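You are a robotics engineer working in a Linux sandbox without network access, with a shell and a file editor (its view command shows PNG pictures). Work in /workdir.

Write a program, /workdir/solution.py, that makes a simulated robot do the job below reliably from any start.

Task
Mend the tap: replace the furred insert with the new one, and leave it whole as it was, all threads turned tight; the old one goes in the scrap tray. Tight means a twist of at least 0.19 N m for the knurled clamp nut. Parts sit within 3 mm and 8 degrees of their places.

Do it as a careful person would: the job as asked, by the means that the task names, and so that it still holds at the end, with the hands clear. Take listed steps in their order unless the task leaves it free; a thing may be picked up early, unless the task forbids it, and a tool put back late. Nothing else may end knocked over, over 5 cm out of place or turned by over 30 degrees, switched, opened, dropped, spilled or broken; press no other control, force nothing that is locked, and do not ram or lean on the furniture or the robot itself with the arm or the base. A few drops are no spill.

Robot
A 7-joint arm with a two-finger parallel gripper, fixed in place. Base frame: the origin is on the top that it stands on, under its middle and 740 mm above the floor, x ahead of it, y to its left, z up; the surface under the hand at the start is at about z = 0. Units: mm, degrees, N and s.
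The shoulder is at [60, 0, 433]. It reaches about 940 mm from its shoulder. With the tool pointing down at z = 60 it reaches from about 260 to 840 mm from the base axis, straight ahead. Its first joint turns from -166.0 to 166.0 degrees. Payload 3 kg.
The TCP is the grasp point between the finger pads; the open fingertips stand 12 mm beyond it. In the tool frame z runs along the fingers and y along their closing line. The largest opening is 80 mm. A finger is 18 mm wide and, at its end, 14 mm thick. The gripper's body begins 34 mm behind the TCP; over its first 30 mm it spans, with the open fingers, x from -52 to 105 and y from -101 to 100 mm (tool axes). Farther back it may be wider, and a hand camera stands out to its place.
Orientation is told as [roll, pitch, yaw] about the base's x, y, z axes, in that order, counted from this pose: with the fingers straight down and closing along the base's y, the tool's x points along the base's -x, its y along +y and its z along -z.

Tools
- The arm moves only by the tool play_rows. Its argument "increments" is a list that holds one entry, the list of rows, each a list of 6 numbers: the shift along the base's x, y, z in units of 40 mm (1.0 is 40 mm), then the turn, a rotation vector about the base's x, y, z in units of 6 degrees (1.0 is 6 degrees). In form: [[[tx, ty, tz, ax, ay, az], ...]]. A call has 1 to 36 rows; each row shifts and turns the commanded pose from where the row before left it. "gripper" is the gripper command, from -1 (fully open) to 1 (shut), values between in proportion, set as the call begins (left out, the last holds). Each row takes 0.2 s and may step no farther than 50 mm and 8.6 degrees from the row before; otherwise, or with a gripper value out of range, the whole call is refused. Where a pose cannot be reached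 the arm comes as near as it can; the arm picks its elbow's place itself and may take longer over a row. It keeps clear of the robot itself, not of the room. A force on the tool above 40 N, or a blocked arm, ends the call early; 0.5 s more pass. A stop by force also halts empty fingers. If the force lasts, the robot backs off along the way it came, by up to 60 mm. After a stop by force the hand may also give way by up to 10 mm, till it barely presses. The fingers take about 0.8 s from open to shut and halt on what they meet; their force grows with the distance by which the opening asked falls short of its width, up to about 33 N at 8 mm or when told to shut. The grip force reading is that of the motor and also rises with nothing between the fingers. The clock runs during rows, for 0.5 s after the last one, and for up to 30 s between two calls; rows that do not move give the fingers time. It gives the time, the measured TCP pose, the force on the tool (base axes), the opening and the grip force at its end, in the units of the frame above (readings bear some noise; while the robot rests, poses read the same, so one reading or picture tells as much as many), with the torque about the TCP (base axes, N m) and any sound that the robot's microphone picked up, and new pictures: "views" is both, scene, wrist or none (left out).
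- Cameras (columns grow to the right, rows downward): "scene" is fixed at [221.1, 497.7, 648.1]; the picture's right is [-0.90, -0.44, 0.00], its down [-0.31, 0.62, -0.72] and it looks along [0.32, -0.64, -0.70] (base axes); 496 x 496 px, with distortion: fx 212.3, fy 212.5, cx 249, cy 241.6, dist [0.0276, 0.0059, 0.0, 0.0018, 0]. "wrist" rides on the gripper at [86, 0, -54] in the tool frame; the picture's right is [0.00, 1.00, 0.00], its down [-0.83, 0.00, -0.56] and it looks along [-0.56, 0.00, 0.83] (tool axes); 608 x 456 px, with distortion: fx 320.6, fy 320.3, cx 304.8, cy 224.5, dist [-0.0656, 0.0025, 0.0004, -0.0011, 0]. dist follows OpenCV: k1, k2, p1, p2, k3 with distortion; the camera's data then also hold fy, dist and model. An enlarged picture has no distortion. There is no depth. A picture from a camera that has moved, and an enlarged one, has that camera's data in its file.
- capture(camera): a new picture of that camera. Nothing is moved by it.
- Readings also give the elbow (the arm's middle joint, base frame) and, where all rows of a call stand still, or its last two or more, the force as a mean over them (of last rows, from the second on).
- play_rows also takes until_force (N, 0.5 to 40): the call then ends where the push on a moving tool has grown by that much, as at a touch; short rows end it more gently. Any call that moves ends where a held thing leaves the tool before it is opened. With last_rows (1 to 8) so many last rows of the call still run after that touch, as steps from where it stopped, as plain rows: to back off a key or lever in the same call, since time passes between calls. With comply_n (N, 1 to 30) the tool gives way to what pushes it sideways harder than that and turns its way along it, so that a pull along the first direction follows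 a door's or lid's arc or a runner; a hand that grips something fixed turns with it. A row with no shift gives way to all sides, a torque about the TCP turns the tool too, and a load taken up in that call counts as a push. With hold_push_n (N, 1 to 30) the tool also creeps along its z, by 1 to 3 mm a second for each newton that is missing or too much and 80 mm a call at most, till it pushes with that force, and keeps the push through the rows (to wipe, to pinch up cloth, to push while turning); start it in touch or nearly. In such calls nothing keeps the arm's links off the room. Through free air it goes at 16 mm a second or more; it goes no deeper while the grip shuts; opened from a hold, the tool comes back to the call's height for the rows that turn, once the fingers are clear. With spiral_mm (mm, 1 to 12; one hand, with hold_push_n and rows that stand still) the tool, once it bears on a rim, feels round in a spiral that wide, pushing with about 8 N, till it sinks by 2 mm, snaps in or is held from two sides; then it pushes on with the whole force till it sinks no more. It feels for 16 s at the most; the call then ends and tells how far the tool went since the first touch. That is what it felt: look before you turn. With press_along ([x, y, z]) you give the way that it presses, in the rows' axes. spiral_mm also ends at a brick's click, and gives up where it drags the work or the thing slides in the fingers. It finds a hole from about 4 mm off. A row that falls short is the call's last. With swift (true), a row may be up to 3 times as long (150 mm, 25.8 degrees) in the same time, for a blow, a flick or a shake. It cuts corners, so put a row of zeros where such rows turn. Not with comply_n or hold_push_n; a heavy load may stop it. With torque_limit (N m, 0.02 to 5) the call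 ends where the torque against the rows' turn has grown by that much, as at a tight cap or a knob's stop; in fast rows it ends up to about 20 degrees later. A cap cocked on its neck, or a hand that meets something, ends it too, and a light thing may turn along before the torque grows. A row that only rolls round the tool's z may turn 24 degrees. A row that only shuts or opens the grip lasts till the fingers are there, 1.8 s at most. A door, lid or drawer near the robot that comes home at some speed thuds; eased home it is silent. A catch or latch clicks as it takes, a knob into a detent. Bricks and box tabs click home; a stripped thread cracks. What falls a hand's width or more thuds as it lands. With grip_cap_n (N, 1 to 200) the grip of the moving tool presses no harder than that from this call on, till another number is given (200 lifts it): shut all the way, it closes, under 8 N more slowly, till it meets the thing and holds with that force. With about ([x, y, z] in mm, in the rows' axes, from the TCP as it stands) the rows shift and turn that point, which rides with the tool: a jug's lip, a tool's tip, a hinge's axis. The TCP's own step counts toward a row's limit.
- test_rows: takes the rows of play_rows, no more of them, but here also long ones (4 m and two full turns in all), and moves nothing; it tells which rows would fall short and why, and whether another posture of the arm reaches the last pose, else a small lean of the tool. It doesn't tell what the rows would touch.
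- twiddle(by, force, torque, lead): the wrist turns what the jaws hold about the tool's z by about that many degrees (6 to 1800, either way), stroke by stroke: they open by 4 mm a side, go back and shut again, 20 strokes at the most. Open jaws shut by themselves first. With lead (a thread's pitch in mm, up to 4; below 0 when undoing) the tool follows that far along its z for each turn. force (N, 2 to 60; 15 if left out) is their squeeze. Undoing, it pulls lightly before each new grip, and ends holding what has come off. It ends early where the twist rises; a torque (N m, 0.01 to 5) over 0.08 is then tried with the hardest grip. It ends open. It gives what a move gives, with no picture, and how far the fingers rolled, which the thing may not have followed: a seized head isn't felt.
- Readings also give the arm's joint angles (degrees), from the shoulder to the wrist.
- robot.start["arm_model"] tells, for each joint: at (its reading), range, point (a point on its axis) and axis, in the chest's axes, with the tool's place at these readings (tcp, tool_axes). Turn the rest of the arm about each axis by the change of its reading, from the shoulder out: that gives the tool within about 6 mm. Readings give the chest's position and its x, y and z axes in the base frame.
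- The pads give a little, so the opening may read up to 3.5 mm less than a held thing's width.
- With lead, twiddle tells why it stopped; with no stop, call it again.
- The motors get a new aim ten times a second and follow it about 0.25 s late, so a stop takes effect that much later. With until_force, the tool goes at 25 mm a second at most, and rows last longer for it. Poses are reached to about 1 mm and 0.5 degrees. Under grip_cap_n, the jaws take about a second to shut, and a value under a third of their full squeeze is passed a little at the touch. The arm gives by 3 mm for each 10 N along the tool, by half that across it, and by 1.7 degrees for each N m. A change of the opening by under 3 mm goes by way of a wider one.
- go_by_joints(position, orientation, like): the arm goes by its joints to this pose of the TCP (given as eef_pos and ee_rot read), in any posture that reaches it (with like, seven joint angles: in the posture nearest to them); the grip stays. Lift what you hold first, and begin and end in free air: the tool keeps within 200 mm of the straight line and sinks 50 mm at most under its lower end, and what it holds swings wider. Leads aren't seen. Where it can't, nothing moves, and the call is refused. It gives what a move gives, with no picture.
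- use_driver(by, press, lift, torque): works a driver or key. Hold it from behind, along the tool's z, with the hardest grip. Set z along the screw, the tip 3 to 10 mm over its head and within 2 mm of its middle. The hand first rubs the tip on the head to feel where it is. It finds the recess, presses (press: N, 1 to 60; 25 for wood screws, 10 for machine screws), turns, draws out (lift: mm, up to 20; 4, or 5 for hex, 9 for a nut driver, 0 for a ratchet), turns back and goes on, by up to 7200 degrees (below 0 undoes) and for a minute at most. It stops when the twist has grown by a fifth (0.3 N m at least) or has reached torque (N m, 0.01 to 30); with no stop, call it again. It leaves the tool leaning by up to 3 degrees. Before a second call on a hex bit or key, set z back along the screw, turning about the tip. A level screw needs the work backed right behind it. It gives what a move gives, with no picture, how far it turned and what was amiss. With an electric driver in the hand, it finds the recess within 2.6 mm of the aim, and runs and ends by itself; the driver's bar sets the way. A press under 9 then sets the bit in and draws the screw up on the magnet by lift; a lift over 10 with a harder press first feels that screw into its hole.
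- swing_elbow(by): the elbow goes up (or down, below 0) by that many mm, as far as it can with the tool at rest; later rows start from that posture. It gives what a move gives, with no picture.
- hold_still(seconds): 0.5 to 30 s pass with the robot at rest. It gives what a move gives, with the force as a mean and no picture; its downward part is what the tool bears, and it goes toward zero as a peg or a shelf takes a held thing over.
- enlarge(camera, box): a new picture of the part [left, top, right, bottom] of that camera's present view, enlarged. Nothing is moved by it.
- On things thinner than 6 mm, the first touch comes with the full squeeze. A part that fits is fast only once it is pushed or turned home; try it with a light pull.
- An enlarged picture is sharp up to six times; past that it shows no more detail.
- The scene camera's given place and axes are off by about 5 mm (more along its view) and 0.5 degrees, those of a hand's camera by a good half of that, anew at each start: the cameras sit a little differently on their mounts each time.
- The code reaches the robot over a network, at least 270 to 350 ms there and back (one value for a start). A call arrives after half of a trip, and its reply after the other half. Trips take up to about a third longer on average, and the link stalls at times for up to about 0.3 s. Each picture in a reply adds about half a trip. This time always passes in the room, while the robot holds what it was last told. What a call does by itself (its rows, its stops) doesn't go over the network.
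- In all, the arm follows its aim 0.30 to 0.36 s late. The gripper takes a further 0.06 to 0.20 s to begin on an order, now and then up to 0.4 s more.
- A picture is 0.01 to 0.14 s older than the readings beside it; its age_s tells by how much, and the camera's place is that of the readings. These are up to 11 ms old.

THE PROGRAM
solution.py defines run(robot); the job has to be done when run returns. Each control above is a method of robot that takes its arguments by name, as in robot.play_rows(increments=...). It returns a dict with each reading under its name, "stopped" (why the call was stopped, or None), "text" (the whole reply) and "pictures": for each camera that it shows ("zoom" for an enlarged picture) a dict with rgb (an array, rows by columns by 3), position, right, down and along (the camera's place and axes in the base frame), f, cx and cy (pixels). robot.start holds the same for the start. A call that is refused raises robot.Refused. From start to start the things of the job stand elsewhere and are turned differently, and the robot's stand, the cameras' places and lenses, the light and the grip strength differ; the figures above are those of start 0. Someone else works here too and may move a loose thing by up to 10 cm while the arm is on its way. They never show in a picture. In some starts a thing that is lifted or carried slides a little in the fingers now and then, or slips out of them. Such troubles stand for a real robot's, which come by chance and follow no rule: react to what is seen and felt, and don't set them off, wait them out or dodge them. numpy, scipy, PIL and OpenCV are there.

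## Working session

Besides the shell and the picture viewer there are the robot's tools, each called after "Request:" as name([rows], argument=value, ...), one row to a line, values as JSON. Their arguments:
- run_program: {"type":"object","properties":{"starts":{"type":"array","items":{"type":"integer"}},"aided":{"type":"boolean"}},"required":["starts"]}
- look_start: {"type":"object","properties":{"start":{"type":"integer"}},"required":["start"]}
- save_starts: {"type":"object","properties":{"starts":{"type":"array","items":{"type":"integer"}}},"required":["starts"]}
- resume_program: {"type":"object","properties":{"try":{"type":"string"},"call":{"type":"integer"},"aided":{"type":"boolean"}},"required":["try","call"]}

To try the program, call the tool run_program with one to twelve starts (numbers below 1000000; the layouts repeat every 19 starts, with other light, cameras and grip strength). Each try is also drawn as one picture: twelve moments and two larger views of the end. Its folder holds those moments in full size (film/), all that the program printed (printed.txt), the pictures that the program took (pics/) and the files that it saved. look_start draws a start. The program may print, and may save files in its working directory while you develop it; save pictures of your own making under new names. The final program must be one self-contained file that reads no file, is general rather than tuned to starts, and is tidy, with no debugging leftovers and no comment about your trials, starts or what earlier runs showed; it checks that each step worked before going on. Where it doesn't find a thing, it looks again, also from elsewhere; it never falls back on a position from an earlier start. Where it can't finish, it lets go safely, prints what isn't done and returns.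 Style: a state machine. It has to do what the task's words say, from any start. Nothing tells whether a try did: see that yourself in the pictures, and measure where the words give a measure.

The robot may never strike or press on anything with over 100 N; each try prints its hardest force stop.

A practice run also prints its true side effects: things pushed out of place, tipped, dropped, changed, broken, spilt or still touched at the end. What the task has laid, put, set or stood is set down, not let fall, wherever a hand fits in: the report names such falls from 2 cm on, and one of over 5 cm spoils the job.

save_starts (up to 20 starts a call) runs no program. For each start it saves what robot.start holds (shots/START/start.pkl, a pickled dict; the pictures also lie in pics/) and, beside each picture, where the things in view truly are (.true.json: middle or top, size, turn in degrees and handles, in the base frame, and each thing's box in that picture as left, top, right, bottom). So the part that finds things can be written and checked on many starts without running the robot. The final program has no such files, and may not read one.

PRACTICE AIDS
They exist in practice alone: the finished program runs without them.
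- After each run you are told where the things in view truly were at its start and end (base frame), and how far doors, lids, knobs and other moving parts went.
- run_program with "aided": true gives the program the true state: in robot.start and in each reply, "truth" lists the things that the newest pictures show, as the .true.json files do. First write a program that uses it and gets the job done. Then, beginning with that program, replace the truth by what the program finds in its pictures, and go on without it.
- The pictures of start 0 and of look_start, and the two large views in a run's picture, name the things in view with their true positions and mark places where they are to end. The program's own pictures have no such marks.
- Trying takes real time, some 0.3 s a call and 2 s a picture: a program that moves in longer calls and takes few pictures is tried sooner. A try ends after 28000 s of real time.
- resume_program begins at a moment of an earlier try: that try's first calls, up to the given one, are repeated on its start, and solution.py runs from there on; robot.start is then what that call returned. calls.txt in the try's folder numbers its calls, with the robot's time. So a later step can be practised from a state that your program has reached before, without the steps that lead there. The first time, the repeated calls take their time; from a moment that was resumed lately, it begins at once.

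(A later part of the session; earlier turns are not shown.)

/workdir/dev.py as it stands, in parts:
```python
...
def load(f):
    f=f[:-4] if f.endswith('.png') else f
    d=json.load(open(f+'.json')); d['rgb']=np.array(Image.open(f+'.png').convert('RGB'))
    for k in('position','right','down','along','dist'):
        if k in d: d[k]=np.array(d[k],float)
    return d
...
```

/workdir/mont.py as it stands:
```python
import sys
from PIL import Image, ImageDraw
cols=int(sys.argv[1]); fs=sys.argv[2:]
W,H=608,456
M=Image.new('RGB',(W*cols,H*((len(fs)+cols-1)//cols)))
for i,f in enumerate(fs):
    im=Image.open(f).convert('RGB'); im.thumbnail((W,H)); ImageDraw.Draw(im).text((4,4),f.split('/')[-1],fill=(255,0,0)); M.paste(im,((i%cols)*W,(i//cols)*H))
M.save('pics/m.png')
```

View /workdir/pics/m.png

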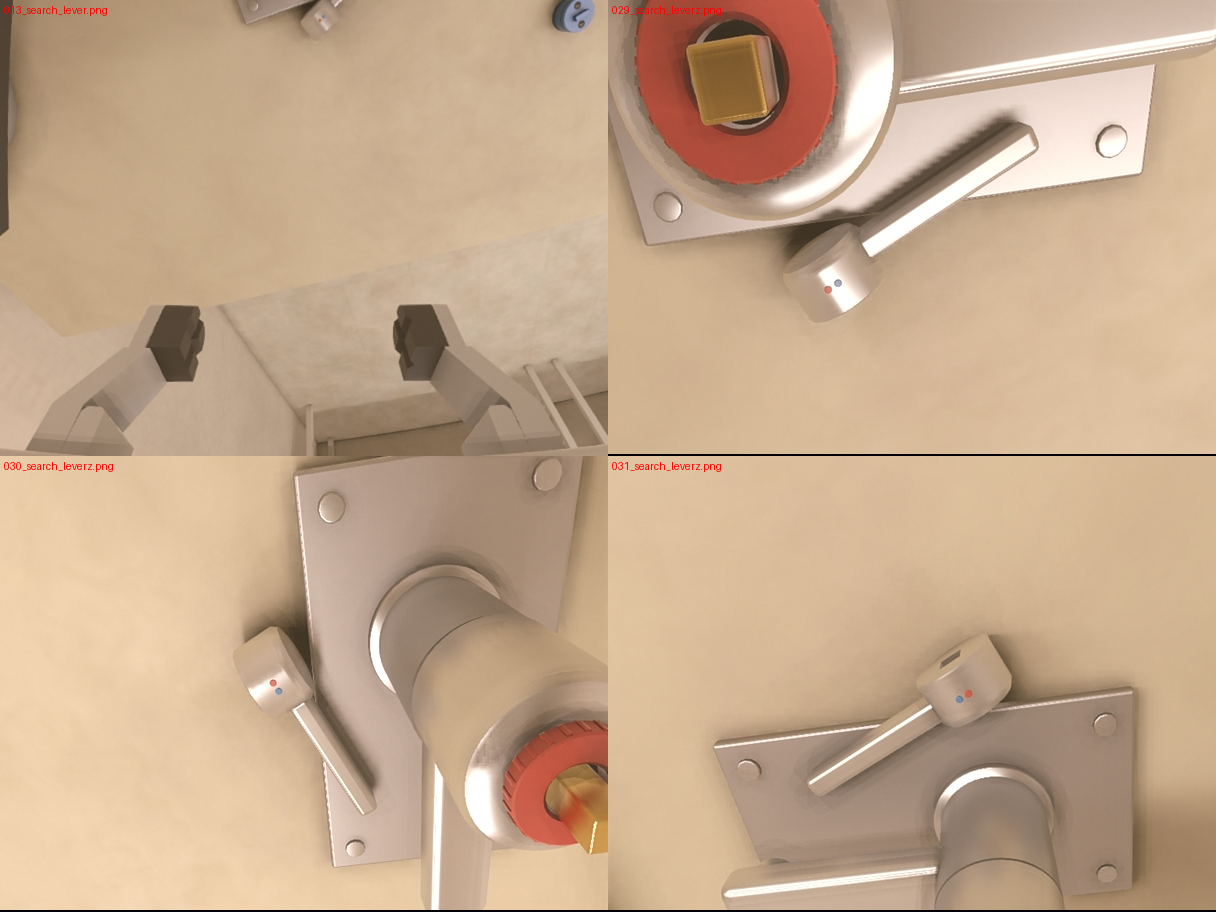

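```bash
cd /workdir; for s in 0 2 12 13 16; do echo "#### $s"; grep -E "^== (search|regrasp)|^!!|identify|grasp pose.*t[1-9]" runs/035_start$s/log.txt | cut -c1-190 | uniq | head -34; done
```

```text
#### 0
== search shroud tries 1
    identify shroud guess (349.1 311.1 0.0 y0.0 t0.0) -> (326.0 288.2 28.0 y43.8 t90.0) [0.54, 0.54, 0.48, 0.43, 0.12, 0.11] TRUE [349.0, 311.0, 28.0] y-46.0 t90
!! Setback the hand has no room at the shroud
== search shroud tries 2
    identify shroud guess (349.3 311.1 0.0 y0.0 t0.0) -> (325.8 288.4 28.0 y43.8 t90.0) [0.67, 0.67, 0.56, 0.52, 0.12, 0.11] TRUE [349.0, 311.0, 28.0] y-46.0 t90
!! Setback the hand has no room at the shroud
== search shroud tries 3
    identify shroud guess (349.3 311.3 0.0 y0.0 t0.0) -> (325.6 288.4 28.0 y43.8 t90.0) [0.58, 0.57, 0.52, 0.47, 0.1, 0.1] TRUE [349.0, 311.0, 28.0] y-46.0 t90
!! Setback the hand has no room at the shroud
== search shroud tries 4
    identify shroud guess (349.4 311.1 0.0 y0.0 t0.0) -> (325.7 288.4 28.0 y43.9 t90.0) [0.58, 0.58, 0.48, 0.48, 0.1, 0.09] TRUE [349.0, 311.0, 28.0] y-46.0 t90
!! Setback the hand has no room at the shroud
== search shroud tries 5
    identify shroud guess (349.4 311.2 0.0 y0.0 t0.0) -> (325.8 288.4 28.0 y43.6 t90.0) [0.58, 0.57, 0.52, 0.45, 0.13, 0.1] TRUE [349.0, 311.0, 28.0] y-46.0 t90
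!! Setback the hand has no room at the shroud
== search shroud tries 6
    identify shroud guess (349.3 311.3 0.0 y0.0 t0.0) -> (325.5 288.5 28.0 y43.8 t90.0) [0.63, 0.62, 0.51, 0.51, 0.09, 0.09] TRUE [349.0, 311.0, 28.0] y-46.0 t90
!! Setback the hand has no room at the shroud
== search shroud tries 7
    identify shroud guess (349.3 311.0 0.0 y0.0 t0.0) -> (325.7 288.4 28.0 y43.8 t90.0) [0.66, 0.65, 0.53, 0.5, 0.13, 0.11] TRUE [349.0, 311.0, 28.0] y-46.0 t90
!! Setback the hand has no room at the shroud
== search shroud tries 8
    identify shroud guess (349.4 311.2 0.0 y0.0 t0.0) -> (325.6 288.5 28.0 y43.5 t90.0) [0.59, 0.59, 0.48, 0.48, 0.1, 0.09] TRUE [349.0, 311.0, 28.0] y-46.0 t90
!! Setback the hand has no room at the shroud
== search shroud tries 9
    identify shroud guess (349.3 311.1 0.0 y0.0 t0.0) -> (325.6 288.5 28.0 y43.6 t90.0) [0.65, 0.65, 0.56, 0.51, 0.14, 0.12] TRUE [349.0, 311.0, 28.0] y-46.0 t90
!! Setback the hand has no room at the shroud
== search shroud tries 10
    identify shroud guess (349.3 311.2 0.0 y0.0 t0.0) -> (325.6 288.6 28.0 y43.6 t90.0) [0.61, 0.61, 0.48, 0.47, 0.11, 0.1] TRUE [349.0, 311.0, 28.0] y-46.0 t90
!! Setback the hand has no room at the shroud
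== search shroud tries 11
    identify shroud guess (349.3 311.1 0.0 y0.0 t0.0) -> (325.8 288.4 28.0 y44.0 t90.0) [0.66, 0.66, 0.55, 0.53, 0.11, 0.09] TRUE [349.0, 311.0, 28.0] y-46.0 t90
!! Setback the hand has no room at the shroud
#### 2
== search shroud tries 1
    identify shroud guess (752.2 -88.9 0.0 y0.0 t0.0) -> (752.3 -89.1 0.0 y-0.0 t0.0) [0.86, 0.86, 0.46, 0.37, 0.15, 0.12] TRUE [752.0, -89.0, 33.0] y-138.0 t0
== search clamp nut tries 1
    identify clamp nut guess (606.0 150.0 0.0 y0.0 t0.0) -> (625.8 130.3 24.0 y135.5 t90.0) [0.72, 0.71, 0.6, 0.59, 0.15, 0.14] TRUE [606.0, 150.0, 24.0] y-134.0 t90
    grasp pose (597.9 157.8 30.2 y-44.5 t27.0) twist -61 room 32
== regrasp clamp nut tries 1
== search cartridge tries 1
    identify cartridge guess (660.0 170.9 0.0 y0.0 t0.0) -> (660.1 170.6 0.0 y85.9 t0.0) [0.77, 0.74, 0.14, 0.14, 0.13, 0.12] TRUE [660.0, 170.0, 36.0] y176.0 t0
== search new insert tries 0
    identify new insert guess (395.7 32.6 0.0 y0.0 t0.0) -> (396.0 32.6 0.0 y83.6 t0.0) [0.91, 0.9, 0.83, 0.82, 0.27, 0.27] TRUE [396.0, 32.0, 14.0] y-96.0 t0
== search new insert tries 1
    identify new insert guess (406.2 163.7 0.0 y0.0 t0.0) -> (406.7 161.6 26.3 y-156.9 t180.0) [0.82, 0.81, 0.63, 0.63, 0.21, 0.2] TRUE [407.0, 161.0, 14.0] y104.0 t180
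    grasp pose (404.4 163.9 27.0 y-45.0 t27.0) twist -70 room 34
== regrasp new insert tries 1
== search new insert tries 2
    identify new insert guess (404.3 23.4 0.0 y0.0 t0.0) -> (397.9 35.5 17.5 y28.1 t90.0) [0.69, 0.65, 0.63, 0.57, 0.56, 0.55] TRUE [404.0, 24.0, 18.0] y-152.0 t90
== regrasp new insert tries 2
== search new insert tries 3
    identify new insert guess (393.6 62.0 0.0 y0.0 t0.0) -> (406.9 57.2 16.2 y-108.5 t90.9) [0.71, 0.62, 0.57, 0.57, 0.55, 0.54] TRUE [395.0, 61.0, 18.0] y70.0 t90
== regrasp new insert tries 3
== search new insert tries 4
    identify new insert guess (363.8 91.8 0.0 y0.0 t0.0) -> (377.6 88.7 16.7 y-102.0 t90.7) [0.72, 0.64, 0.58, 0.57, 0.56, 0.55] TRUE [365.0, 91.0, 18.0] y77.0 t90
== regrasp new insert tries 4
== search new insert tries 5
    identify new insert guess (379.7 136.5 0.0 y0.0 t0.0) -> (390.5 128.3 17.5 y-127.4 t90.0) [0.66, 0.64, 0.58, 0.56, 0.56, 0.56] TRUE [380.0, 136.0, 18.0] y53.0 t90
== regrasp new insert tries 5
== search new insert tries 6
    identify new insert guess (710.3 137.2 0.0 y0.0 t0.0) -> (723.8 132.7 16.2 y-107.0 t90.8) [0.74, 0.65, 0.6, 0.59, 0.58, 0.57] TRUE [711.0, 137.0, 17.0] y72.0 t90
== regrasp new insert tries 6
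== search new insert tries 7
    identify new insert guess (349.0 167.5 0.0 y0.0 t0.0) -> (362.5 167.3 16.1 y-88.6 t90.7) [0.69, 0.63, 0.55, 0.55, 0.55, 0.53] TRUE [349.0, 167.0, 17.0] y90.0 t90
== regrasp new insert tries 7
!! Setback there is no free place for the new insert
== regrasp new insert tries 8
#### 12
== search shroud tries 1
    identify shroud guess (604.2 -487.0 0.0 y0.0 t0.0) -> (604.5 -487.0 0.0 y0.0 t0.0) [0.8, 0.78, 0.42, 0.35, 0.14, 0.13] TRUE [605.0, -487.0, 33.0] y-165.0 t0
== search clamp nut tries 1
    identify clamp nut guess (593.9 -308.1 0.0 y0.0 t0.0) -> (616.4 -324.4 24.0 y144.3 t90.0) [0.76, 0.75, 0.58, 0.56, 0.12, 0.12] TRUE [594.0, -308.0, 24.0] y-126.0 t90
    grasp pose (584.6 -301.5 30.2 y-35.7 t27.0) twist -6 room 25
== regrasp clamp nut tries 1
== search cartridge tries 1
    identify cartridge guess (481.9 -247.1 0.0 y0.0 t0.0) -> (517.0 -240.9 18.0 y-79.1 t90.0) [0.72, 0.72, 0.7, 0.63, 0.62, 0.62] TRUE [483.0, -247.0, 18.0] y101.0 t90
    grasp pose (501.1 -244.0 24.2 y10.9 t27.0) twist 40 room 13
== regrasp cartridge tries 1
== search cartridge tries 2
    identify cartridge guess (508.2 -238.0 0.0 y0.0 t0.0) -> None [0.11, 0.1, 0.1, 0.1, 0.1, 0.1] TRUE [825.0, 165.0, -726.0] y135.0 t103
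    identify cartridge guess (516.0 -250.1 0.0 y0.0 t0.0) -> None [0.1, 0.1, 0.09, 0.09, 0.09, 0.08] TRUE [825.0, 165.0, -726.0] y135.0 t103
    identify cartridge guess (487.4 -457.5 0.0 y0.0 t0.0) -> None [0.15, 0.14, 0.13, 0.12, 0.11, 0.11] TRUE [825.0, 165.0, -726.0] y135.0 t103
    identify cartridge guess (570.1 -488.1 0.0 y0.0 t0.0) -> None [0.15, 0.14, 0.13, 0.13, 0.12, 0.11] TRUE [825.0, 165.0, -726.0] y135.0 t103
    identify cartridge guess (347.2 -389.5 0.0 y0.0 t0.0) -> None [0.18, 0.17, 0.17, 0.16, 0.16, 0.15] TRUE [825.0, 165.0, -726.0] y135.0 t103
    identify cartridge guess (360.7 -338.7 0.0 y0.0 t0.0) -> None [0.23, 0.19, 0.13, 0.13] TRUE [825.0, 165.0, -726.0] y135.0 t103
    identify cartridge guess (413.7 -520.7 0.0 y0.0 t0.0) -> None [0.19, 0.19, 0.18, 0.16, 0.16, 0.16] TRUE [825.0, 165.0, -726.0] y135.0 t103
    identify cartridge guess (397.4 -644.0 0.0 y0.0 t0.0) -> None [0.15, 0.14, 0.14, 0.14, 0.04, 0.03] TRUE [825.0, 165.0, -726.0] y135.0 t103
!! Setback the cartridge was not found
== search cartridge tries 7
    identify cartridge guess (508.3 -238.3 0.0 y0.0 t0.0) -> None [0.11, 0.11, 0.11, 0.1, 0.1, 0.1] TRUE [825.0, 165.0, -726.0] y135.0 t103
    identify cartridge guess (516.2 -249.7 0.0 y0.0 t0.0) -> None [0.11, 0.1, 0.1, 0.1, 0.1, 0.1] TRUE [825.0, 165.0, -726.0] y135.0 t103
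    identify cartridge guess (488.1 -458.5 0.0 y0.0 t0.0) -> None [0.14, 0.14, 0.13, 0.12, 0.12, 0.12] TRUE [825.0, 165.0, -726.0] y135.0 t103
    identify cartridge guess (440.7 -525.1 0.0 y0.0 t0.0) -> None [0.16, 0.16, 0.16, 0.15, 0.14, 0.14] TRUE [825.0, 165.0, -726.0] y135.0 t103
    identify cartridge guess (358.8 -340.8 0.0 y0.0 t0.0) -> None [0.21, 0.21, 0.15, 0.15] TRUE [825.0, 165.0, -726.0] y135.0 t103
!! OutOfReach a pose was out of reach
== search cartridge tries 8
    identify cartridge guess (508.3 -237.6 0.0 y0.0 t0.0) -> None [0.11, 0.11, 0.11, 0.11, 0.11, 0.1] TRUE [825.0, 165.0, -726.0] y135.0 t103
    identify cartridge guess (505.8 -251.6 0.0 y0.0 t0.0) -> None [0.11, 0.11, 0.1, 0.1, 0.1, 0.1] TRUE [825.0, 165.0, -726.0] y135.0 t103
    identify cartridge guess (482.7 -457.8 0.0 y0.0 t0.0) -> None [0.18, 0.14, 0.14, 0.13, 0.13, 0.11] TRUE [825.0, 165.0, -726.0] y135.0 t103
    identify cartridge guess (572.0 -488.8 0.0 y0.0 t0.0) -> None [0.15, 0.13, 0.1, 0.1, 0.1, 0.09] TRUE [825.0, 165.0, -726.0] y135.0 t103
    identify cartridge guess (347.6 -389.7 0.0 y0.0 t0.0) -> None [0.16, 0.15, 0.15, 0.14, 0.14, 0.14] TRUE [825.0, 165.0, -726.0] y135.0 t103
    identify cartridge guess (236.4 -261.3 0.0 y0.0 t0.0) -> None [0.17, 0.17, 0.16, 0.16, 0.15, 0.15] TRUE [825.0, 165.0, -726.0] y135.0 t103
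#### 13
== search shroud tries 1
    identify shroud guess (-185.6 621.9 0.0 y0.0 t0.0) -> (-185.7 621.1 65.5 y180.0 t180.0) [0.85, 0.82, 0.48, 0.45, 0.17, 0.15] TRUE [-186.0, 622.0, 33.0] y-106.0 t180
    grasp pose (-183.0 619.6 55.2 y150.0 t27.0) twist 39 room 44
== regrasp shroud tries 1
== search shroud tries 2
    identify shroud guess (-71.1 549.6 0.0 y0.0 t0.0) -> (-86.0 520.4 28.0 y63.6 t90.0) [0.51, 0.5, 0.42, 0.38, 0.14, 0.11] TRUE [-71.0, 550.0, 28.0] y-26.0 t90
== regrasp shroud tries 2
== search shroud tries 3
    identify shroud guess (-68.9 609.5 0.0 y0.0 t0.0) -> (-58.6 640.6 28.0 y-107.7 t90.0) [0.57, 0.57, 0.49, 0.45, 0.11, 0.11] TRUE [-69.0, 610.0, 28.0] y163.0 t90
    grasp pose (-73.0 595.7 34.2 y72.3 t27.0) twist -30 room 22
== regrasp shroud tries 3
== search clamp nut tries 1
    identify clamp nut guess (-60.7 550.9 0.0 y0.0 t0.0) -> (-33.9 542.7 24.0 y163.2 t90.0) [0.75, 0.75, 0.63, 0.61, 0.15, 0.13] TRUE [-61.0, 551.0, 24.0] y73.0 t90
== regrasp clamp nut tries 1
== search clamp nut tries 2
    identify clamp nut guess (-42.7 474.8 0.0 y0.0 t0.0) -> (-33.7 501.2 24.0 y-108.2 t90.0) [0.74, 0.73, 0.6, 0.6, 0.16, 0.15] TRUE [-43.0, 475.0, 24.0] y162.0 t90
== regrasp clamp nut tries 2
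== search clamp nut tries 3
    identify clamp nut guess (-87.0 490.2 0.0 y0.0 t0.0) -> (-80.4 517.2 24.0 y-103.3 t90.0) [0.77, 0.76, 0.61, 0.61, 0.15, 0.14] TRUE [-87.0, 490.0, 24.0] y167.0 t90
    grasp pose (-89.4 479.1 30.2 y76.7 t27.0) twist -31 room 74
== regrasp clamp nut tries 3
== search cartridge tries 1
    identify cartridge guess (-102.7 703.7 0.0 y0.0 t0.0) -> (-89.1 737.4 21.3 y106.4 t103.8) [0.74, 0.7, 0.7, 0.33, 0.32, 0.32] TRUE [-102.0, 706.0, 14.0] y111.0 t103
!! Setback the hand has no room at the cartridge
== search cartridge tries 2
    identify cartridge guess (-101.0 704.7 0.0 y0.0 t0.0) -> (-89.1 737.4 21.1 y109.9 t103.8) [0.72, 0.69, 0.62, 0.36, 0.35, 0.34] TRUE [-102.0, 706.0, 14.0] y111.0 t103
!! Setback the hand has no room at the cartridge
== search cartridge tries 3
    identify cartridge guess (-104.5 701.7 0.0 y0.0 t0.0) -> (-89.1 737.6 21.4 y110.6 t104.1) [0.74, 0.7, 0.65, 0.36, 0.36, 0.36] TRUE [-102.0, 706.0, 14.0] y111.0 t103
!! Setback the hand has no room at the cartridge
== search cartridge tries 4
    identify cartridge guess (-102.0 701.2 0.0 y0.0 t0.0) -> (-89.1 737.4 20.9 y-16.4 t103.8) [0.71, 0.68, 0.64, 0.36, 0.33, 0.33] TRUE [-102.0, 706.0, 14.0] y111.0 t103
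== regrasp cartridge tries 4
== search cartridge tries 5
#### 16
== search shroud tries 1
    identify shroud guess (97.5 -522.5 0.0 y0.0 t0.0) -> None [0.21, 0.2, 0.2, 0.18, 0.14, 0.09] TRUE [495.0, -685.0, 28.0] y57.0 t90
    identify shroud guess (102.2 -560.2 0.0 y0.0 t0.0) -> None [0.2, 0.17, 0.17, 0.16, 0.12, 0.09] TRUE [495.0, -685.0, 28.0] y57.0 t90
    identify shroud guess (101.6 -665.9 0.0 y0.0 t0.0) -> None [0.21, 0.2, 0.17, 0.16] TRUE [495.0, -685.0, 28.0] y57.0 t90
    identify shroud guess (63.8 -345.9 0.0 y0.0 t0.0) -> None [0.26, 0.22, 0.17, 0.17, 0.1, 0.1] TRUE [495.0, -685.0, 28.0] y57.0 t90
    identify shroud guess (42.1 -513.8 0.0 y0.0 t0.0) -> None [0.32, 0.31, 0.27, 0.25, 0.14, 0.13] TRUE [495.0, -685.0, 28.0] y57.0 t90
    identify shroud guess (27.9 -347.1 0.0 y0.0 t0.0) -> None [0.29, 0.29, 0.19, 0.16, 0.11, 0.08] TRUE [495.0, -685.0, 28.0] y57.0 t90
    identify shroud guess (40.8 -666.4 0.0 y0.0 t0.0) -> None [0.33, 0.25, 0.24, 0.19] TRUE [495.0, -685.0, 28.0] y57.0 t90
    identify shroud guess (63.6 -660.7 0.0 y0.0 t0.0) -> None [0.25, 0.22, 0.2, 0.17] TRUE [495.0, -685.0, 28.0] y57.0 t90
!! Setback the shroud was not found
== search shroud tries 6
    identify shroud guess (97.4 -522.8 0.0 y0.0 t0.0) -> None [0.21, 0.19, 0.19, 0.18, 0.11, 0.09] TRUE [495.0, -685.0, 28.0] y57.0 t90
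    identify shroud guess (101.6 -560.5 0.0 y0.0 t0.0) -> None [0.18, 0.16, 0.16, 0.15, 0.11, 0.11] TRUE [495.0, -685.0, 28.0] y57.0 t90
    identify shroud guess (102.0 -666.9 0.0 y0.0 t0.0) -> None [0.22, 0.21, 0.19, 0.18, 0.1, 0.08] TRUE [495.0, -685.0, 28.0] y57.0 t90
    identify shroud guess (63.7 -349.7 0.0 y0.0 t0.0) -> None [0.23, 0.23, 0.21, 0.2, 0.11, 0.08] TRUE [495.0, -685.0, 28.0] y57.0 t90
    identify shroud guess (42.0 -513.9 0.0 y0.0 t0.0) -> None [0.28, 0.27, 0.25, 0.22, 0.12, 0.1] TRUE [495.0, -685.0, 28.0] y57.0 t90
    identify shroud guess (27.9 -346.9 0.0 y0.0 t0.0) -> None [0.27, 0.25, 0.23, 0.23, 0.11, 0.09] TRUE [495.0, -685.0, 28.0] y57.0 t90
    identify shroud guess (40.8 -660.8 0.0 y0.0 t0.0) -> None [0.28, 0.23, 0.2, 0.17] TRUE [495.0, -685.0, 28.0] y57.0 t90
    identify shroud guess (64.0 -660.6 0.0 y0.0 t0.0) -> None [0.29, 0.26, 0.2, 0.18] TRUE [495.0, -685.0, 28.0] y57.0 t90
!! Setback the shroud was not found
== search shroud tries 11
    identify shroud guess (97.5 -520.4 0.0 y0.0 t0.0) -> None [0.22, 0.18, 0.17, 0.17, 0.12, 0.11] TRUE [495.0, -685.0, 28.0] y57.0 t90
    identify shroud guess (101.9 -560.4 0.0 y0.0 t0.0) -> None [0.18, 0.18, 0.18, 0.17, 0.11, 0.09] TRUE [495.0, -685.0, 28.0] y57.0 t90
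    identify shroud guess (101.9 -666.6 0.0 y0.0 t0.0) -> None [0.21, 0.21, 0.19, 0.19] TRUE [495.0, -685.0, 28.0] y57.0 t90
    identify shroud guess (63.9 -346.0 0.0 y0.0 t0.0) -> None [0.25, 0.21, 0.2, 0.17, 0.1, 0.09] TRUE [495.0, -685.0, 28.0] y57.0 t90
    identify shroud guess (40.1 -519.2 0.0 y0.0 t0.0) -> None [0.27, 0.26, 0.2, 0.19, 0.14, 0.12] TRUE [495.0, -685.0, 28.0] y57.0 t90
    identify shroud guess (27.9 -346.9 0.0 y0.0 t0.0) -> None [0.29, 0.27, 0.22, 0.21, 0.09, 0.08] TRUE [495.0, -685.0, 28.0] y57.0 t90
    identify shroud guess (40.5 -660.7 0.0 y0.0 t0.0) -> None [0.29, 0.25, 0.25, 0.21] TRUE [495.0, -685.0, 28.0] y57.0 t90
    identify shroud guess (63.4 -660.7 0.0 y0.0 t0.0) -> None [0.27, 0.21, 0.18, 0.17] TRUE [495.0, -685.0, 28.0] y57.0 t90
!! Setback the shroud was not found
```

```bash
cd /workdir; awk '/== search cartridge tries 1/{f=1} f{print} /== search cartridge tries 2/{if(f)exit}' runs/035_start12/log.txt | sed -E "s/ e \[[^]]*\]//; s/Mz \S+ //; s/ +/ /g" | cut -c1-220 | tail -22; echo; awk '/== search new insert tries 2/{f=1} f{print} /== search new insert tries 4/{if(f)exit}' runs/035_start2/log.txt | grep -vE " pic | n(5|6|7) t" | sed -E "s/ e \[[^]]*\]//; s/Mz \S+ //; s/ +/ /g" | cut -c1-220 | tail -42
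```

```text
 grasp pose (501.1 -244.0 24.2 y10.9 t27.0) twist 40 room 13
245 n27 {'gripper': -0.52} t 542.6 p [501.4, -244.3, 65.8] r [-0.2, -27.0, 11.0] F [0.4, -0.1, 0.1] w 61.0 f 0.0 j -50 43 24 122 112 4 -158 
246 n5 t 544.6 p [501.4, -243.6, 49.9] r [-0.2, -26.9, 10.9] F [-0.1, -0.5, 0.1] w 61.0 f 0.1 j -48 45 21 120 115 5 -160 
247 n8 {'until_f': 10} t 547.2 p [501.8, -243.7, 24.1] r [-0.2, -26.9, 10.9] F [-0.5, 0.9, -0.2] w 61.0 f 0.1 j -46 49 18 117 119 6 -165 
248 n1 {'grip_ca': 200, 'gripper': 1.0} t 548.8 p [501.6, -243.8, 24.1] r [-0.2, -26.9, 10.9] F [0.3, -0.1, 0.6] w 35.7 f 27.8 j -46 48 18 117 119 6 -165 
== lift cartridge tries 1
249 n6 {'until_f': 15} t 550.9 p [502.6, -244.1, 48.7] r [-0.2, -26.9, 11.0] F [-0.4, 0.1, -0.2] w 35.7 f 28.0 j -48 45 21 120 115 5 -160 
== regrasp cartridge tries 1
250 n7 t 553.3 p [502.6, -242.9, 230.6] r [-0.2, -26.9, 10.9] F [-0.5, 0.0, -0.1] w 35.7 f 28.1 j -54 12 28 142 64 12 -100 
== park cartridge tries 1
252 n25 t 559.9 p [509.3, -233.0, 91.3] r [0.1, 48.4, 111.9] F [0.2, -0.3, -0.3] w 35.7 f 28.1 j 28 60 -31 136 47 -29 -143 ['heard: thud, thud, thud']
253 n24 {'until_f': 4} t 565.5 p [509.2, -232.4, 15.0] r [0.0, 48.4, 111.9] F [0.2, -0.7, 1.4] w 35.7 f 28.2 j 28 74 -29 128 45 -29 -134 STOP stopped in row 24: the force on the tool changed b 
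254 n1 {'gripper': -0.49} t 566.8 p [509.2, -232.3, 15.0] r [0.0, 48.3, 111.9] F [0.3, 0.2, 0.7] w 59.5 f 0.0 j 28 74 -29 128 45 -29 -134 
255 n8 t 569.4 p [509.9, -232.9, 215.2] r [0.0, 48.3, 111.9] F [-0.3, -0.6, -0.2] w 59.5 f 0.1 j 47 46 -52 147 45 -18 -148 
== look cartridge tries 2
256 n26 t 575.8 p [418.9, -458.8, 389.8] r [0.2, -0.1, -7.0] F [1.0, -0.3, 0.4] w 59.5 f 0.0 j 20 46 -88 111 48 74 -76 
257 go_by_joints [20.4, 45.5, -87.5, 111.1, 48.1, 73.8, -76.3] -> [-49.6, 8.1, -2.5, 114.5, 0.7, 57.4, -45.3] t 579.5 
 grasp pose (509.9 -234.2 46.5 y82.7 t0.0) twist 110 room 25
259 n25 {'gripper': -1.0} t 585.9 p [508.2, -235.1, 111.6] r [0.0, 0.0, 82.6] F [-0.2, -0.2, 0.0] w 79.7 f 0.0 j -35 31 6 133 -11 17 -102 
260 pic 049_look_cartridgez
 locate cartridge guess (509.9 -234.2 0.0 y-22.3 t0.0) -> None [0.32, 0.21, 0.18] TRUE [825.0, 165.0, -726.0] y135.0 t103
== search cartridge tries 2

== lift new insert tries 2
371 n6 {'until_f': 15} t 819.1 p [403.1, 25.7, 50.0] r [0.0, -0.1, -62.0] F [0.3, 0.8, 0.6] w 33.8 f 44.6 j 8 35 -11 154 -37 -10 97 
== regrasp new insert tries 2
372 n7 t 821.5 p [403.1, 25.8, 229.2] r [0.0, 0.0, -62.0] F [0.9, -0.6, -0.8] w 33.8 f 44.8 j -29 -11 38 166 17 24 55 
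== park new insert tries 2
374 n36 t 830.4 p [398.3, 59.6, 106.8] r [0.0, 0.2, 160.4] F [0.4, 0.1, 0.7] w 33.8 f 44.8 j 9 20 -2 162 -11 -2 -142 
375 n1 t 831.6 p [397.4, 59.6, 94.9] r [0.0, 0.1, 160.4] F [-0.2, 0.5, -0.6] w 33.8 f 44.7 j 10 23 -2 161 -11 -4 -141 
376 n24 {'until_f': 4} t 836.7 p [396.7, 60.4, 24.3] r [0.1, 0.2, 160.4] F [0.1, -0.8, 1.1] w 33.8 f 45.4 j 13 40 -4 154 -12 -14 -140 STOP stopped in row 21: the force on the tool changed b 
377 n1 {'gripper': -0.44} t 838.0 p [396.7, 60.4, 24.2] r [0.1, 0.2, 160.4] F [0.7, -0.3, 0.3] w 57.9 f 0.1 j 13 40 -4 154 -12 -14 -140 
378 n8 t 840.6 p [397.5, 60.3, 223.6] r [0.0, 0.2, 160.3] F [0.2, 0.4, -0.5] w 57.9 f 0.1 j -4 -8 16 167 6 22 -154 
== look new insert tries 3
== search new insert tries 3
379 n6 t 842.9 p [407.8, 56.2, 348.8] r [0.0, 0.2, 159.8] F [0.1, -0.5, 0.0] w 57.9 f 0.1 j -1 -29 11 160 7 48 -156 
380 n4 t 844.6 p [407.8, 56.3, 349.0] r [0.0, 0.3, -170.5] F [0.0, 0.0, -0.5] w 57.9 f 0.0 j 5 -28 4 160 3 48 -183 
382 n7 t 847.6 p [407.3, 56.4, 349.4] r [0.1, 0.1, 99.1] F [0.4, 0.7, 0.3] w 57.9 f 0.1 j -12 -30 23 160 15 50 -101 
384 n7 t 850.6 p [407.2, 56.2, 348.6] r [0.1, 0.0, 9.2] F [0.3, -0.3, 0.1] w 57.9 f 0.1 j -29 -36 40 159 28 54 -22 
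386 n7 t 853.5 p [406.9, 56.2, 349.0] r [0.0, 0.1, -80.8] F [0.2, -0.5, 0.3] w 57.9 f 0.0 j -45 -47 56 157 43 62 57 
388 n6 {'gripper': -1.0} t 861.1 p [393.5, 62.1, 230.5] r [0.0, 0.3, -79.2] F [0.5, -0.6, -0.3] w 79.9 f 0.1 j -54 -29 77 163 53 36 53 
389 n3 t 862.7 p [393.6, 62.1, 230.5] r [0.0, 0.3, -79.2] F [0.1, 0.5, -0.3] w 79.9 f 0.1 j -54 -29 77 163 53 36 53 
391 n7 t 865.7 p [393.4, 62.0, 230.1] r [0.1, 0.2, 10.9] F [0.3, 0.3, -0.7] w 79.9 f 0.1 j -42 -18 61 165 35 28 -24 
393 n7 t 868.7 p [393.5, 62.1, 228.6] r [0.2, 0.1, 101.0] F [1.0, -0.5, -0.2] w 79.9 f 0.0 j -27 -12 43 166 21 24 -105 
395 n7 t 871.7 p [394.0, 61.9, 228.4] r [0.1, 0.2, -169.2] F [-0.1, -0.1, 0.1] w 79.9 f 0.1 j -12 -11 26 167 12 23 -188 
 identify new insert guess (393.6 62.0 0.0 y0.0 t0.0) -> (406.9 57.2 16.2 y-108.5 t90.9) [0.71, 0.62, 0.57, 0.57, 0.55, 0.54] TRUE [395.0, 61.0, 18.0] y70.0 t90
== grasp new insert tries 3
 grasp pose (397.0 60.8 23.0 y160.3 t0.0) twist 150 room 29
398 n14 {'gripper': -0.5} t 879.9 p [397.4, 60.6, 64.7] r [0.1, 0.1, 160.5] F [0.2, 0.5, 0.7] w 59.9 f 0.0 j 12 32 -12 154 -48 -8 -110 
399 n5 t 881.9 p [396.8, 60.8, 48.8] r [0.1, 0.2, 160.5] F [0.9, 0.2, 0.6] w 59.9 f 0.0 j 16 36 -14 153 -47 -11 -110 
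400 n8 {'until_f': 10} t 884.4 p [397.0, 60.9, 22.4] r [0.1, 0.2, 160.5] F [-0.5, 0.5, 0.0] w 59.9 f 0.3 j 19 42 -16 150 -45 -15 -110 
401 n1 {'grip_ca': 200, 'gripper': 1.0} t 886.0 p [396.8, 60.9, 22.3] r [0.1, 0.2, 160.5] F [0.1, 0.4, 0.3] w 33.6 f 44.7 j 19 42 -16 150 -45 -15 -110 
== lift new insert tries 3
402 n6 {'until_f': 15} t 888.2 p [396.5, 59.6, 47.6] r [0.1, 0.1, 160.5] F [-0.6, -0.4, -0.3] w 33.6 f 45.0 j 16 36 -15 153 -48 -11 -110 
== regrasp new insert tries 3
403 n7 t 890.6 p [396.8, 60.0, 229.5] r [0.2, 0.1, 160.5] F [0.0, 0.7, -0.3] w 33.6 f 44.7 j -23 -12 37 166 17 24 -162 
== park new insert tries 3
405 n8 t 894.5 p [367.5, 90.5, 93.2] r [0.0, -0.7, 166.8] F [0.1, 0.5, 0.3] w 33.6 f 44.7 j 12 24 -8 160 -53 -4 -109 
406 n24 {'until_f': 4} t 899.8 p [367.6, 90.8, 22.0] r [0.0, -0.7, 166.7] F [-0.5, 0.2, 0.6] w 33.6 f 45.1 j 28 43 -20 152 -48 -19 -107 STOP stopped in row 22: the force on the tool changed b 
407 n1 {'gripper': -0.44} t 901.4 p [367.6, 90.8, 22.0] r [0.0, -0.7, 166.7] F [0.8, -0.5, 0.0] w 58.0 f 0.1 j 28 43 -20 152 -48 -19 -107 
408 n8 t 904.2 p [367.4, 90.6, 221.1] r [-0.1, -0.7, 166.7] F [0.5, 0.6, 0.7] w 58.0 f 0.1 j -21 -14 44 169 26 24 -168 
== look new insert tries 4
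409 n28 t 910.9 p [569.8, -79.2, 389.8] r [0.0, 0.0, 36.6] F [1.2, -0.6, -0.3] w 58.0 f 0.1 j -70 -5 60 128 6 55 -50 
410 go_by_joints [-69.6, -5.4, 59.9, 128.1, 5.8, 54.7, -49.7] -> [-14.9, -2.8, 6.1, 128.2, 0.4, 54.6, -45.2] t 913.8 
== search new insert tries 4
```

```bash
cd /workdir; ls runs/035_start12/*cartridge*png | head -30 | tr '\n' ' '; ls runs/035_start12/film; cat ld.py
```

```text
runs/035_start12/040_look_cartridgez.png runs/035_start12/041_search_cartridge.png runs/035_start12/042_search_cartridge.png runs/035_start12/043_search_cartridge.png runs/035_start12/044_search_cartridge.png runs/035_start12/045_search_cartridgez.png runs/035_start12/046_search_cartridgez.png runs/035_start12/047_search_cartridgez.png runs/035_start12/048_search_cartridgez.png runs/035_start12/049_look_cartridgez.png runs/035_start12/050_search_cartridge.png runs/035_start12/051_search_cartridge.png runs/035_start12/052_search_cartridge.png runs/035_start12/053_search_cartridge.png runs/035_start12/054_search_cartridgez.png runs/035_start12/055_search_cartridgez.png runs/035_start12/056_search_cartridgez.png runs/035_start12/057_search_cartridgez.png runs/035_start12/058_search_cartridgez.png runs/035_start12/059_search_cartridgez.png runs/035_start12/060_search_cartridgez.png runs/035_start12/061_search_cartridgez.png runs/035_start12/062_search_cartridge.png runs/035_start12/063_search_cartridge.png runs/035_start12/064_search_cartridge.png runs/035_start12/065_search_cartridge.png runs/035_start12/066_search_cartridgez.png runs/035_start12/067_search_cartridgez.png runs/035_start12/068_search_cartridgez.png runs/035_start12/069_search_cartridgez.png 00_0s.png
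01_44s.png
02_85s.png
03_130s.png
04_187s.png
05_266s.png
06_421s.png
07_580s.png
08_753s.png
09_888s.png
10_1042s.png
11_1204s.png
import json, glob, pickle, numpy as np, cv2
from PIL import Image, ImageDraw
import mend as M
np.set_printoptions(precision=2, suppress=True, linewidth=170)
def pic(f):
    d = json.load(open(f[:-4] + '.json')); d['rgb'] = np.array(Image.open(f).convert('RGB')); return d
def camera(run):
    d = pic(sorted(glob.glob(f'/workdir/runs/{run}/000_*.png'))[0]); r = d['rot']
    return M.Camera(d, M.pose(d['eef'], r[2], r[1], r[0]) @ M.DOWN)
def views(run, files, cam=None):
    cam = cam or camera(run); ps = [pic(f) for f in files]
    cam.error = np.array(ps[0]['err'])
    return [M.View(cam, p, p['w']) for p in ps]
def files(run, pat): return sorted(glob.glob(f'/workdir/runs/{run}/[0-9]*{pat}*.png'))
def draw(view, shape, placed):
    im = Image.fromarray(view.picture['rgb']); d = ImageDraw.Draw(im)
    e = shape.seen_from(M.apply(M.inv(placed), view.eye))
    for x, y in view.project(M.apply(placed, e[:, :3])): d.ellipse([x-1, y-1, x+1, y+1], fill='lime')
    return im
def sheet(ims, cols=4, W=456, H=342):
    m = Image.new('RGB', (W*cols, H*((len(ims)+cols-1)//cols)))
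    for i, im in enumerate(ims): m.paste(im.resize((W, H)), (i % cols*W, i//cols*H))
    m.save('/workdir/pics/m.png')
```

```bash
cd /workdir; python3 mont.py 3 runs/035_start12/04[5679]*png runs/035_start13/$(ls runs/035_start13 | grep "search_cartridgez.png" | head -1) runs/035_start2/$(ls runs/035_start2 | grep "search_newz.png" | sed -n 13p); grep -E "thud" runs/035_start*/log.txt | cut -c1-80
```

```text
runs/035_start12/log.txt:252  n25  t 559.9 p [509.3, -233.0, 91.3] e [ 0.2 -0.2 
runs/035_start13/log.txt:230  n2 {'gripper': -1.0} t 533.5 p [-41.9, 475.1, 190.
```

View /workdir/pics/m.png

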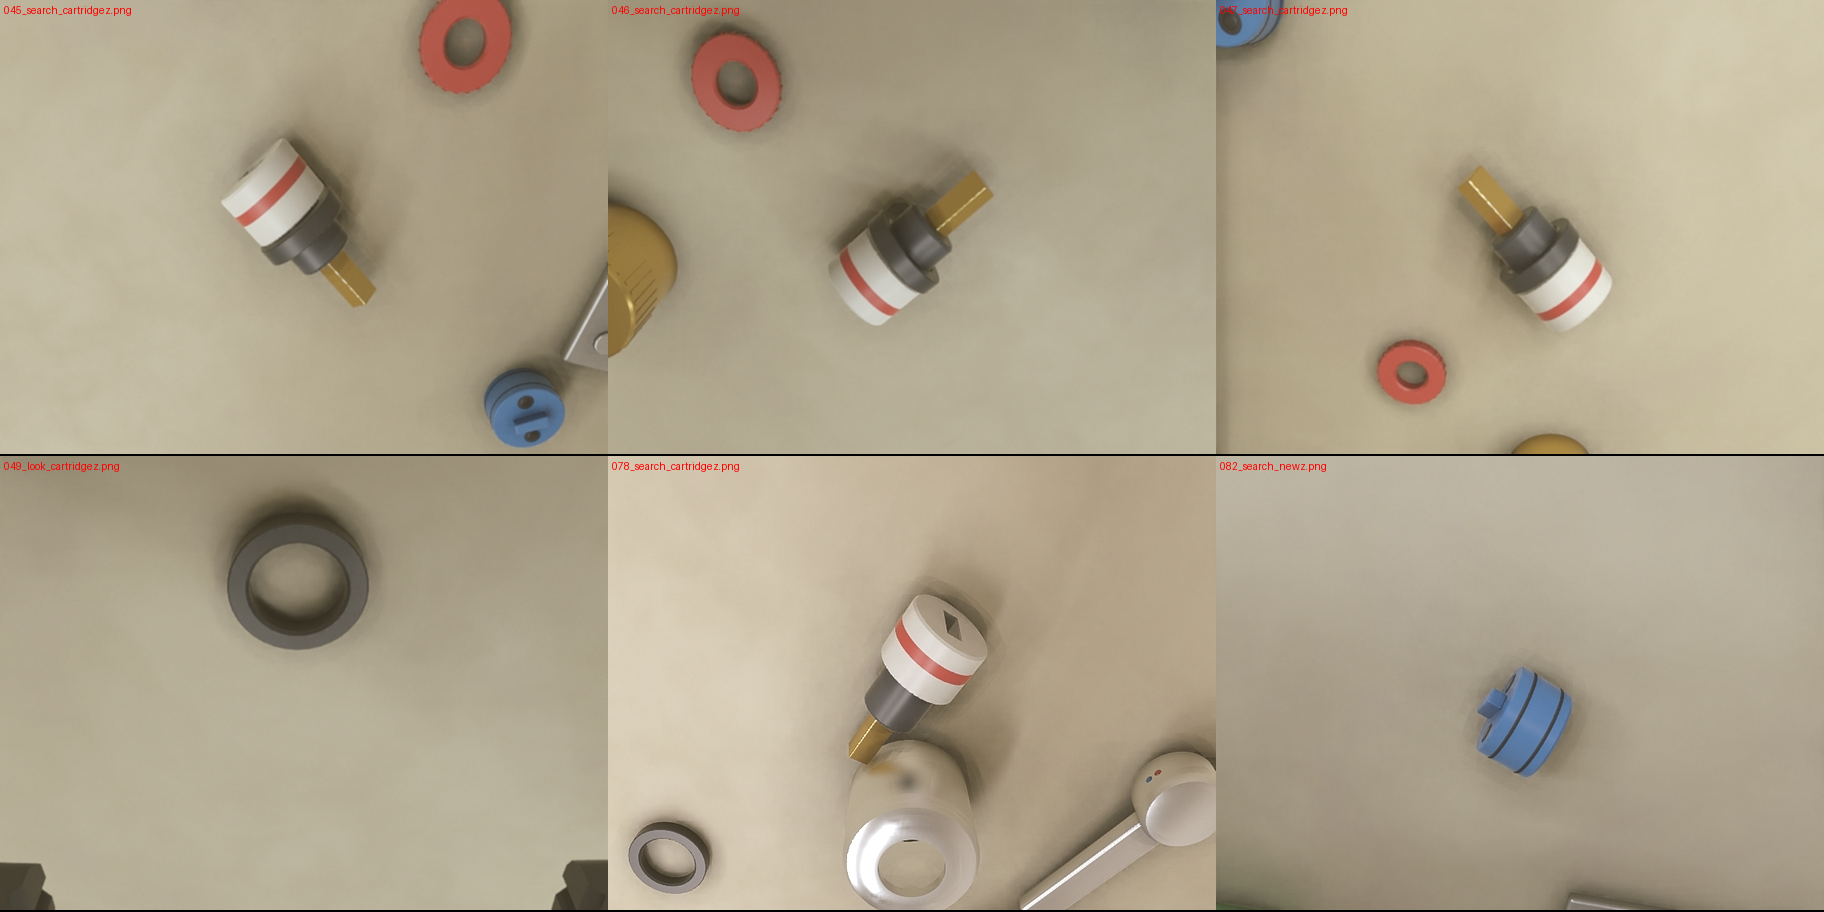

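```bash
cd /workdir; for f in runs/*/log.txt; do n=$(grep -c "held thing left\|slipped from" $f); if [ $n -gt 0 ]; then echo "## $f"; grep -B3 -E "^!! (Slipped|Setback).*slipped" $f | grep -E "^==|^[0-9]+ +n" | sed -E "s/ e \[[^]]*\]//; s/Mz \S+ //; s/ j .*STOP/ STOP/; s/ F \[[^]]*\]//; s/ +/ /g" | cut -c1-170; grep -A400 -E "^!! .*slipped" $f | grep -m1 -E "identify|locate" | cut -c1-200; fi; done 2>/dev/null | head -120; ls runs/*/log.txt | wc -l
```

```text
## runs/024_start46/log.txt
108 n7 {'until_f': 10} t 241.0 p [277.9, 619.2, 164.3] r [0.1, 0.0, -119.7] w 47.5 f 42.6 j7 -181.9 
== lift clamp nut tries 0
109 n19 {'until_f': 15} t 243.8 p [277.6, 620.0, 197.9] r [0.1, -0.1, -119.3] w 0.0 f 29.4 j7 -181.0 STOP stopped in row 10: the held thing left the tool; t 
    locate clamp nut guess (277.9 620.1 94.0 y-90.1 t0.0) -> (278.0 619.7 94.0 y-90.1 t0.0) [0.82, 0.23] TRUE [278.0, 620.0, 122.0] y31.0 t0
## runs/024_start49/log.txt
176 n6 {'until_f': 15} t 378.1 p [163.6, 335.2, 71.9] r [-0.1, 0.0, 120.3] w 23.3 f 33.0 j7 -114.0 
== fit cartridge tries 0
177 n10 t 380.7 p [157.4, 376.1, 178.7] r [0.1, 0.1, 125.4] w 0.0 f 24.8 j7 -87.9 STOP stopped in row 8: the held thing left the tool; th ['heard: thud']
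    locate cartridge guess (337.8 703.2 0.0 y35.4 t0.0) -> None [0.41] TRUE [124.0, 265.0, 18.0] y-40.0 t90
## runs/024_start55/log.txt
175 n6 {'until_f': 15} t 360.9 p [249.2, -281.1, 70.3] r [0.0, 0.1, -15.2] w 23.9 f 37.1 j7 -110.5 
== fit cartridge tries 0
176 n13 t 363.4 p [279.7, -301.3, 179.2] r [0.0, 0.1, -12.0] w 0.0 f 28.9 j7 -63.7 STOP stopped in row 8: the held thing left the tool; th 
196 n1 {'gripper': 1.0} t 402.3 p [256.0, -260.4, 46.2] r [-0.1, 0.0, -11.8] w 23.5 f 37.1 j7 -122.5 
== lift cartridge tries 1
197 n7 {'until_f': 15} t 404.7 p [255.9, -262.2, 72.0] r [-0.1, 0.0, -11.8] w 13.3 f 37.3 j7 -114.8 
    locate cartridge guess (256.2 -261.0 0.0 y123.3 t0.0) -> (256.5 -261.1 0.0 y123.3 t0.0) [0.83] TRUE [256.0, -262.0, 36.0] y116.0 t0
## runs/030_start50/log.txt
67 n1 {'gripper': 1.0} t 145.3 p [419.7, -457.6, 150.1] r [0.0, 0.0, -0.1] w 55.1 f 31.4 j -55 32 3 119 -4 28 -49 
== lift shroud tries 0
68 n22 {'until_f': 15} t 148.1 p [419.4, -456.9, 177.5] r [0.0, 0.0, -0.1] w 13.1 f 32.3 STOP stopped in row 10: the force on the tool changed b 
186 n6 {'until_f': 15} t 403.0 p [408.4, -266.2, 48.7] r [0.3, 0.0, 7.2] w 33.8 f 32.4 j -36 37 -0 141 7 2 -50 
== fit new insert tries 0
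187 n16 t 407.2 p [417.6, -447.1, 139.0] r [0.3, -0.2, 70.3] w 0.0 f 23.9 STOP stopped in row 16: the held thing left the tool; t ['heard: thud']
    locate shroud guess (418.3 -458.0 88.0 y134.8 t0.0) -> (418.9 -457.2 88.0 y134.8 t0.0) [0.78, 0.18] TRUE [418.0, -458.0, 121.0] y136.0 t0
## runs/030_start68/log.txt
195 n7 {'until_f': 15} t 407.1 p [267.7, 260.8, 80.9] r [0.3, -0.1, 104.8] w 46.9 f 32.2 j 51 26 -0 161 -2 -7 -52 
== fit clamp nut tries 0
196 n29 t 412.0 p [203.8, 366.6, 255.7] r [0.1, 0.0, 179.5] w 0.0 f 25.2 STOP stopped in row 20: the held thing left the tool; t ['heard: thud']
259 n6 {'until_f': 15} t 553.5 p [-76.9, 411.0, 87.6] r [-0.2, -0.1, 150.8] w 54.7 f 31.8 j 110 29 -1 145 3 5 -45 
== fit shroud tries 0
260 n21 t 556.1 p [-75.8, 410.1, 258.9] r [-0.4, 0.0, 150.9] w 0.0 f 22.8 STOP stopped in row 9: the held thing left the tool; th 
    locate clamp nut guess (206.1 366.3 0.0 y-75.6 t0.0) -> (206.1 366.5 0.0 y-75.6 t0.0) [0.89, 0.14] TRUE [206.0, 366.0, 28.0] y166.0 t0
## runs/032_start10/log.txt
## runs/033_start72/log.txt
52 n9 {'until_f': 15} t 104.8 p [569.6, -78.6, 207.3] r [0.0, 0.1, 44.6] w 30.8 f 37.8 j 4 17 -12 134 7 29 -58 
== park heat stop ring tries 0
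54 n22 t 111.2 p [591.1, 76.6, 92.0] r [0.3, -0.1, 135.0] w 0.1 f 29.4 STOP stopped in row 22: the held thing left the tool; t ['heard: thud']
    locate heat stop ring guess (593.8 77.0 0.0 y-90.0 t0.0) -> (593.9 77.4 0.0 y-90.0 t0.0) [0.95, 0.95] 
## runs/033_start76/log.txt
46 n6 {'until_f': 15} t 103.6 p [521.3, 137.5, 53.7] r [0.0, 4.0, 0.3] w 37.4 f 25.6 j 18 38 -0 132 6 14 11 
== park lever tries 2
48 n8 t 107.0 p [497.9, 114.1, 86.9] r [0.0, 3.7, 24.2] w 0.0 f 20.1 STOP stopped in row 8: the held thing left the tool; th 
226 n1 {'gripper': 1.0} t 483.7 p [460.9, 92.9, 56.3] r [0.0, -0.2, 60.2] w 48.0 f 25.9 j 17 34 0 146 20 -0 -63 
== lift clamp nut tries 0
227 n7 {'until_f': 15} t 486.8 p [460.8, 92.9, 81.3] r [0.0, -0.2, 60.2] w 0.1 f 20.6 STOP stopped in row 7: the held thing left the tool; th 
    locate lever guess (518.8 150.9 2.7 y-2.7 t7.0) -> (518.2 151.9 2.6 y-2.6 t7.0) [0.75, 0.75] 
## runs/033_start79/log.txt
67 n1 {'gripper': 1.0} t 140.8 p [354.8, 324.1, 150.9] r [0.3, 0.1, 90.1] w 54.6 f 38.8 j 45 18 3 148 -2 15 -41 
== lift shroud tries 0
68 n22 {'until_f': 15} t 143.8 p [355.1, 324.0, 183.8] r [0.2, 0.0, 90.2] w 13.2 f 38.8 STOP stopped in row 11: the force on the tool changed b 
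    locate shroud guess (354.9 324.6 88.0 y45.0 t0.0) -> (355.7 323.9 88.0 y45.0 t0.0) [0.8, 0.17, 0.8] 
## runs/034_start0/log.txt
67 n1 {'gripper': 1.0} t 132.9 p [425.8, 253.2, 150.9] r [-0.2, 0.0, 75.5] w 54.4 f 32.9 j 46 19 -9 147 11 15 -48 
== lift shroud tries 0
68 n22 {'until_f': 15} t 136.2 p [425.3, 253.8, 201.4] r [-0.3, 0.0, 75.5] w 0.0 f 25.8 STOP stopped in row 13: the held thing left the tool; t 
    identify shroud guess (426.0 253.1 88.0 y45.3 t0.0) -> (426.0 253.4 88.0 y45.3 t0.0) [0.77, 0.77, 0.77, 0.77, 0.73, 0.19] TRUE [426.0, 253.0, 121.0] y45.0 t0
## runs/035_start3/log.txt
36 n7 {'until_f': 15} t 73.7 p [354.0, 323.3, 206.0] r [-0.2, -0.1, 45.3] w 37.7 f 27.7 j 11 10 35 149 -14 23 13 
== park lever tries 0
38 n17 t 80.2 p [434.2, 193.5, 86.0] r [-0.1, 3.7, -2.7] w 0.0 f 21.8 STOP stopped in row 17: the held thing left the tool; t 
    identify lever guess (463.2 368.6 2.5 y0.0 t7.0) -> None [0.32, 0.28, 0.25, 0.23] TRUE [425.0, 306.0, 18.0] y70.0 t90
83
```

```bash
cd /workdir; python3 - <<'E'
import json,glob
f=sorted(glob.glob('runs/035_start3/029*.json'))[0]
print(json.load(open(f))['truth']['tap lever'])
f=sorted(glob.glob('runs/035_start13/078*.json'))[0]
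print(json.load(open(f))['truth']['tap cartridge'])
E
grep -n "" runs/035_start13/log.txt | awk '/== search cartridge tries 4/{f=1} f{print}' | grep -E "==|!!|grasp pose|identify" | cut -c1-170 | head -30
```

```text
{'name': 'tap lever', 'centre': [425.0, 306.0, 18.0], 'size': [111.0, 38.0, 26.0], 'yaw': 70.0, 'tilt': 90, 'foot_top_z': [-2.0, 39.0]}
{'name': 'tap cartridge', 'centre': [-102.0, 706.0, 14.0], 'size': [35.0, 35.0, 72.0], 'yaw': 111.0, 'tilt': 103, 'foot_top_z': [-14.0, 42.0]}
518:== search cartridge tries 4
537:    identify cartridge guess (-102.0 701.2 0.0 y0.0 t0.0) -> (-89.1 737.4 20.9 y-16.4 t103.8) [0.71, 0.68, 0.64, 0.36, 0.33, 0.33] TRUE [-102.0, 706.0, 14.0] y111.0 t
538:== grasp cartridge tries 4
539:    grasp pose (-93.7 725.6 24.8 y-111.5 t0.0) twist 147 room -4
544:== lift cartridge tries 4
546:== regrasp cartridge tries 4
548:== park cartridge tries 4
555:== look cartridge tries 5
558:== search cartridge tries 5
577:    identify cartridge guess (-60.9 378.3 0.0 y0.0 t0.0) -> (-34.5 407.3 21.8 y-40.0 t104.5) [0.72, 0.72, 0.72, 0.35, 0.34, 0.33] TRUE [-58.0, 382.0, 14.0] y88.0 t103
578:== grasp cartridge tries 5
580:    grasp pose (-43.0 398.0 25.5 y-132.9 t0.0) twist 123 room 24
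585:== lift cartridge tries 5
587:== regrasp cartridge tries 5
589:== park cartridge tries 5
590:!! Setback there is no free place for the cartridge
591:!! Setback there is no free place for the cartridge
592:== back_off cartridge tries 6
593:== lift cartridge tries 6
595:== regrasp cartridge tries 6
597:== park cartridge tries 6
598:!! Setback there is no free place for the cartridge
599:!! Setback there is no free place for the cartridge
600:== back_off cartridge tries 7
601:== lift cartridge tries 7
603:== regrasp cartridge tries 7
605:== park cartridge tries 7
606:!! Setback there is no free place for the cartridge
607:!! Setback there is no free place for the cartridge
608:== back_off cartridge tries 8
```

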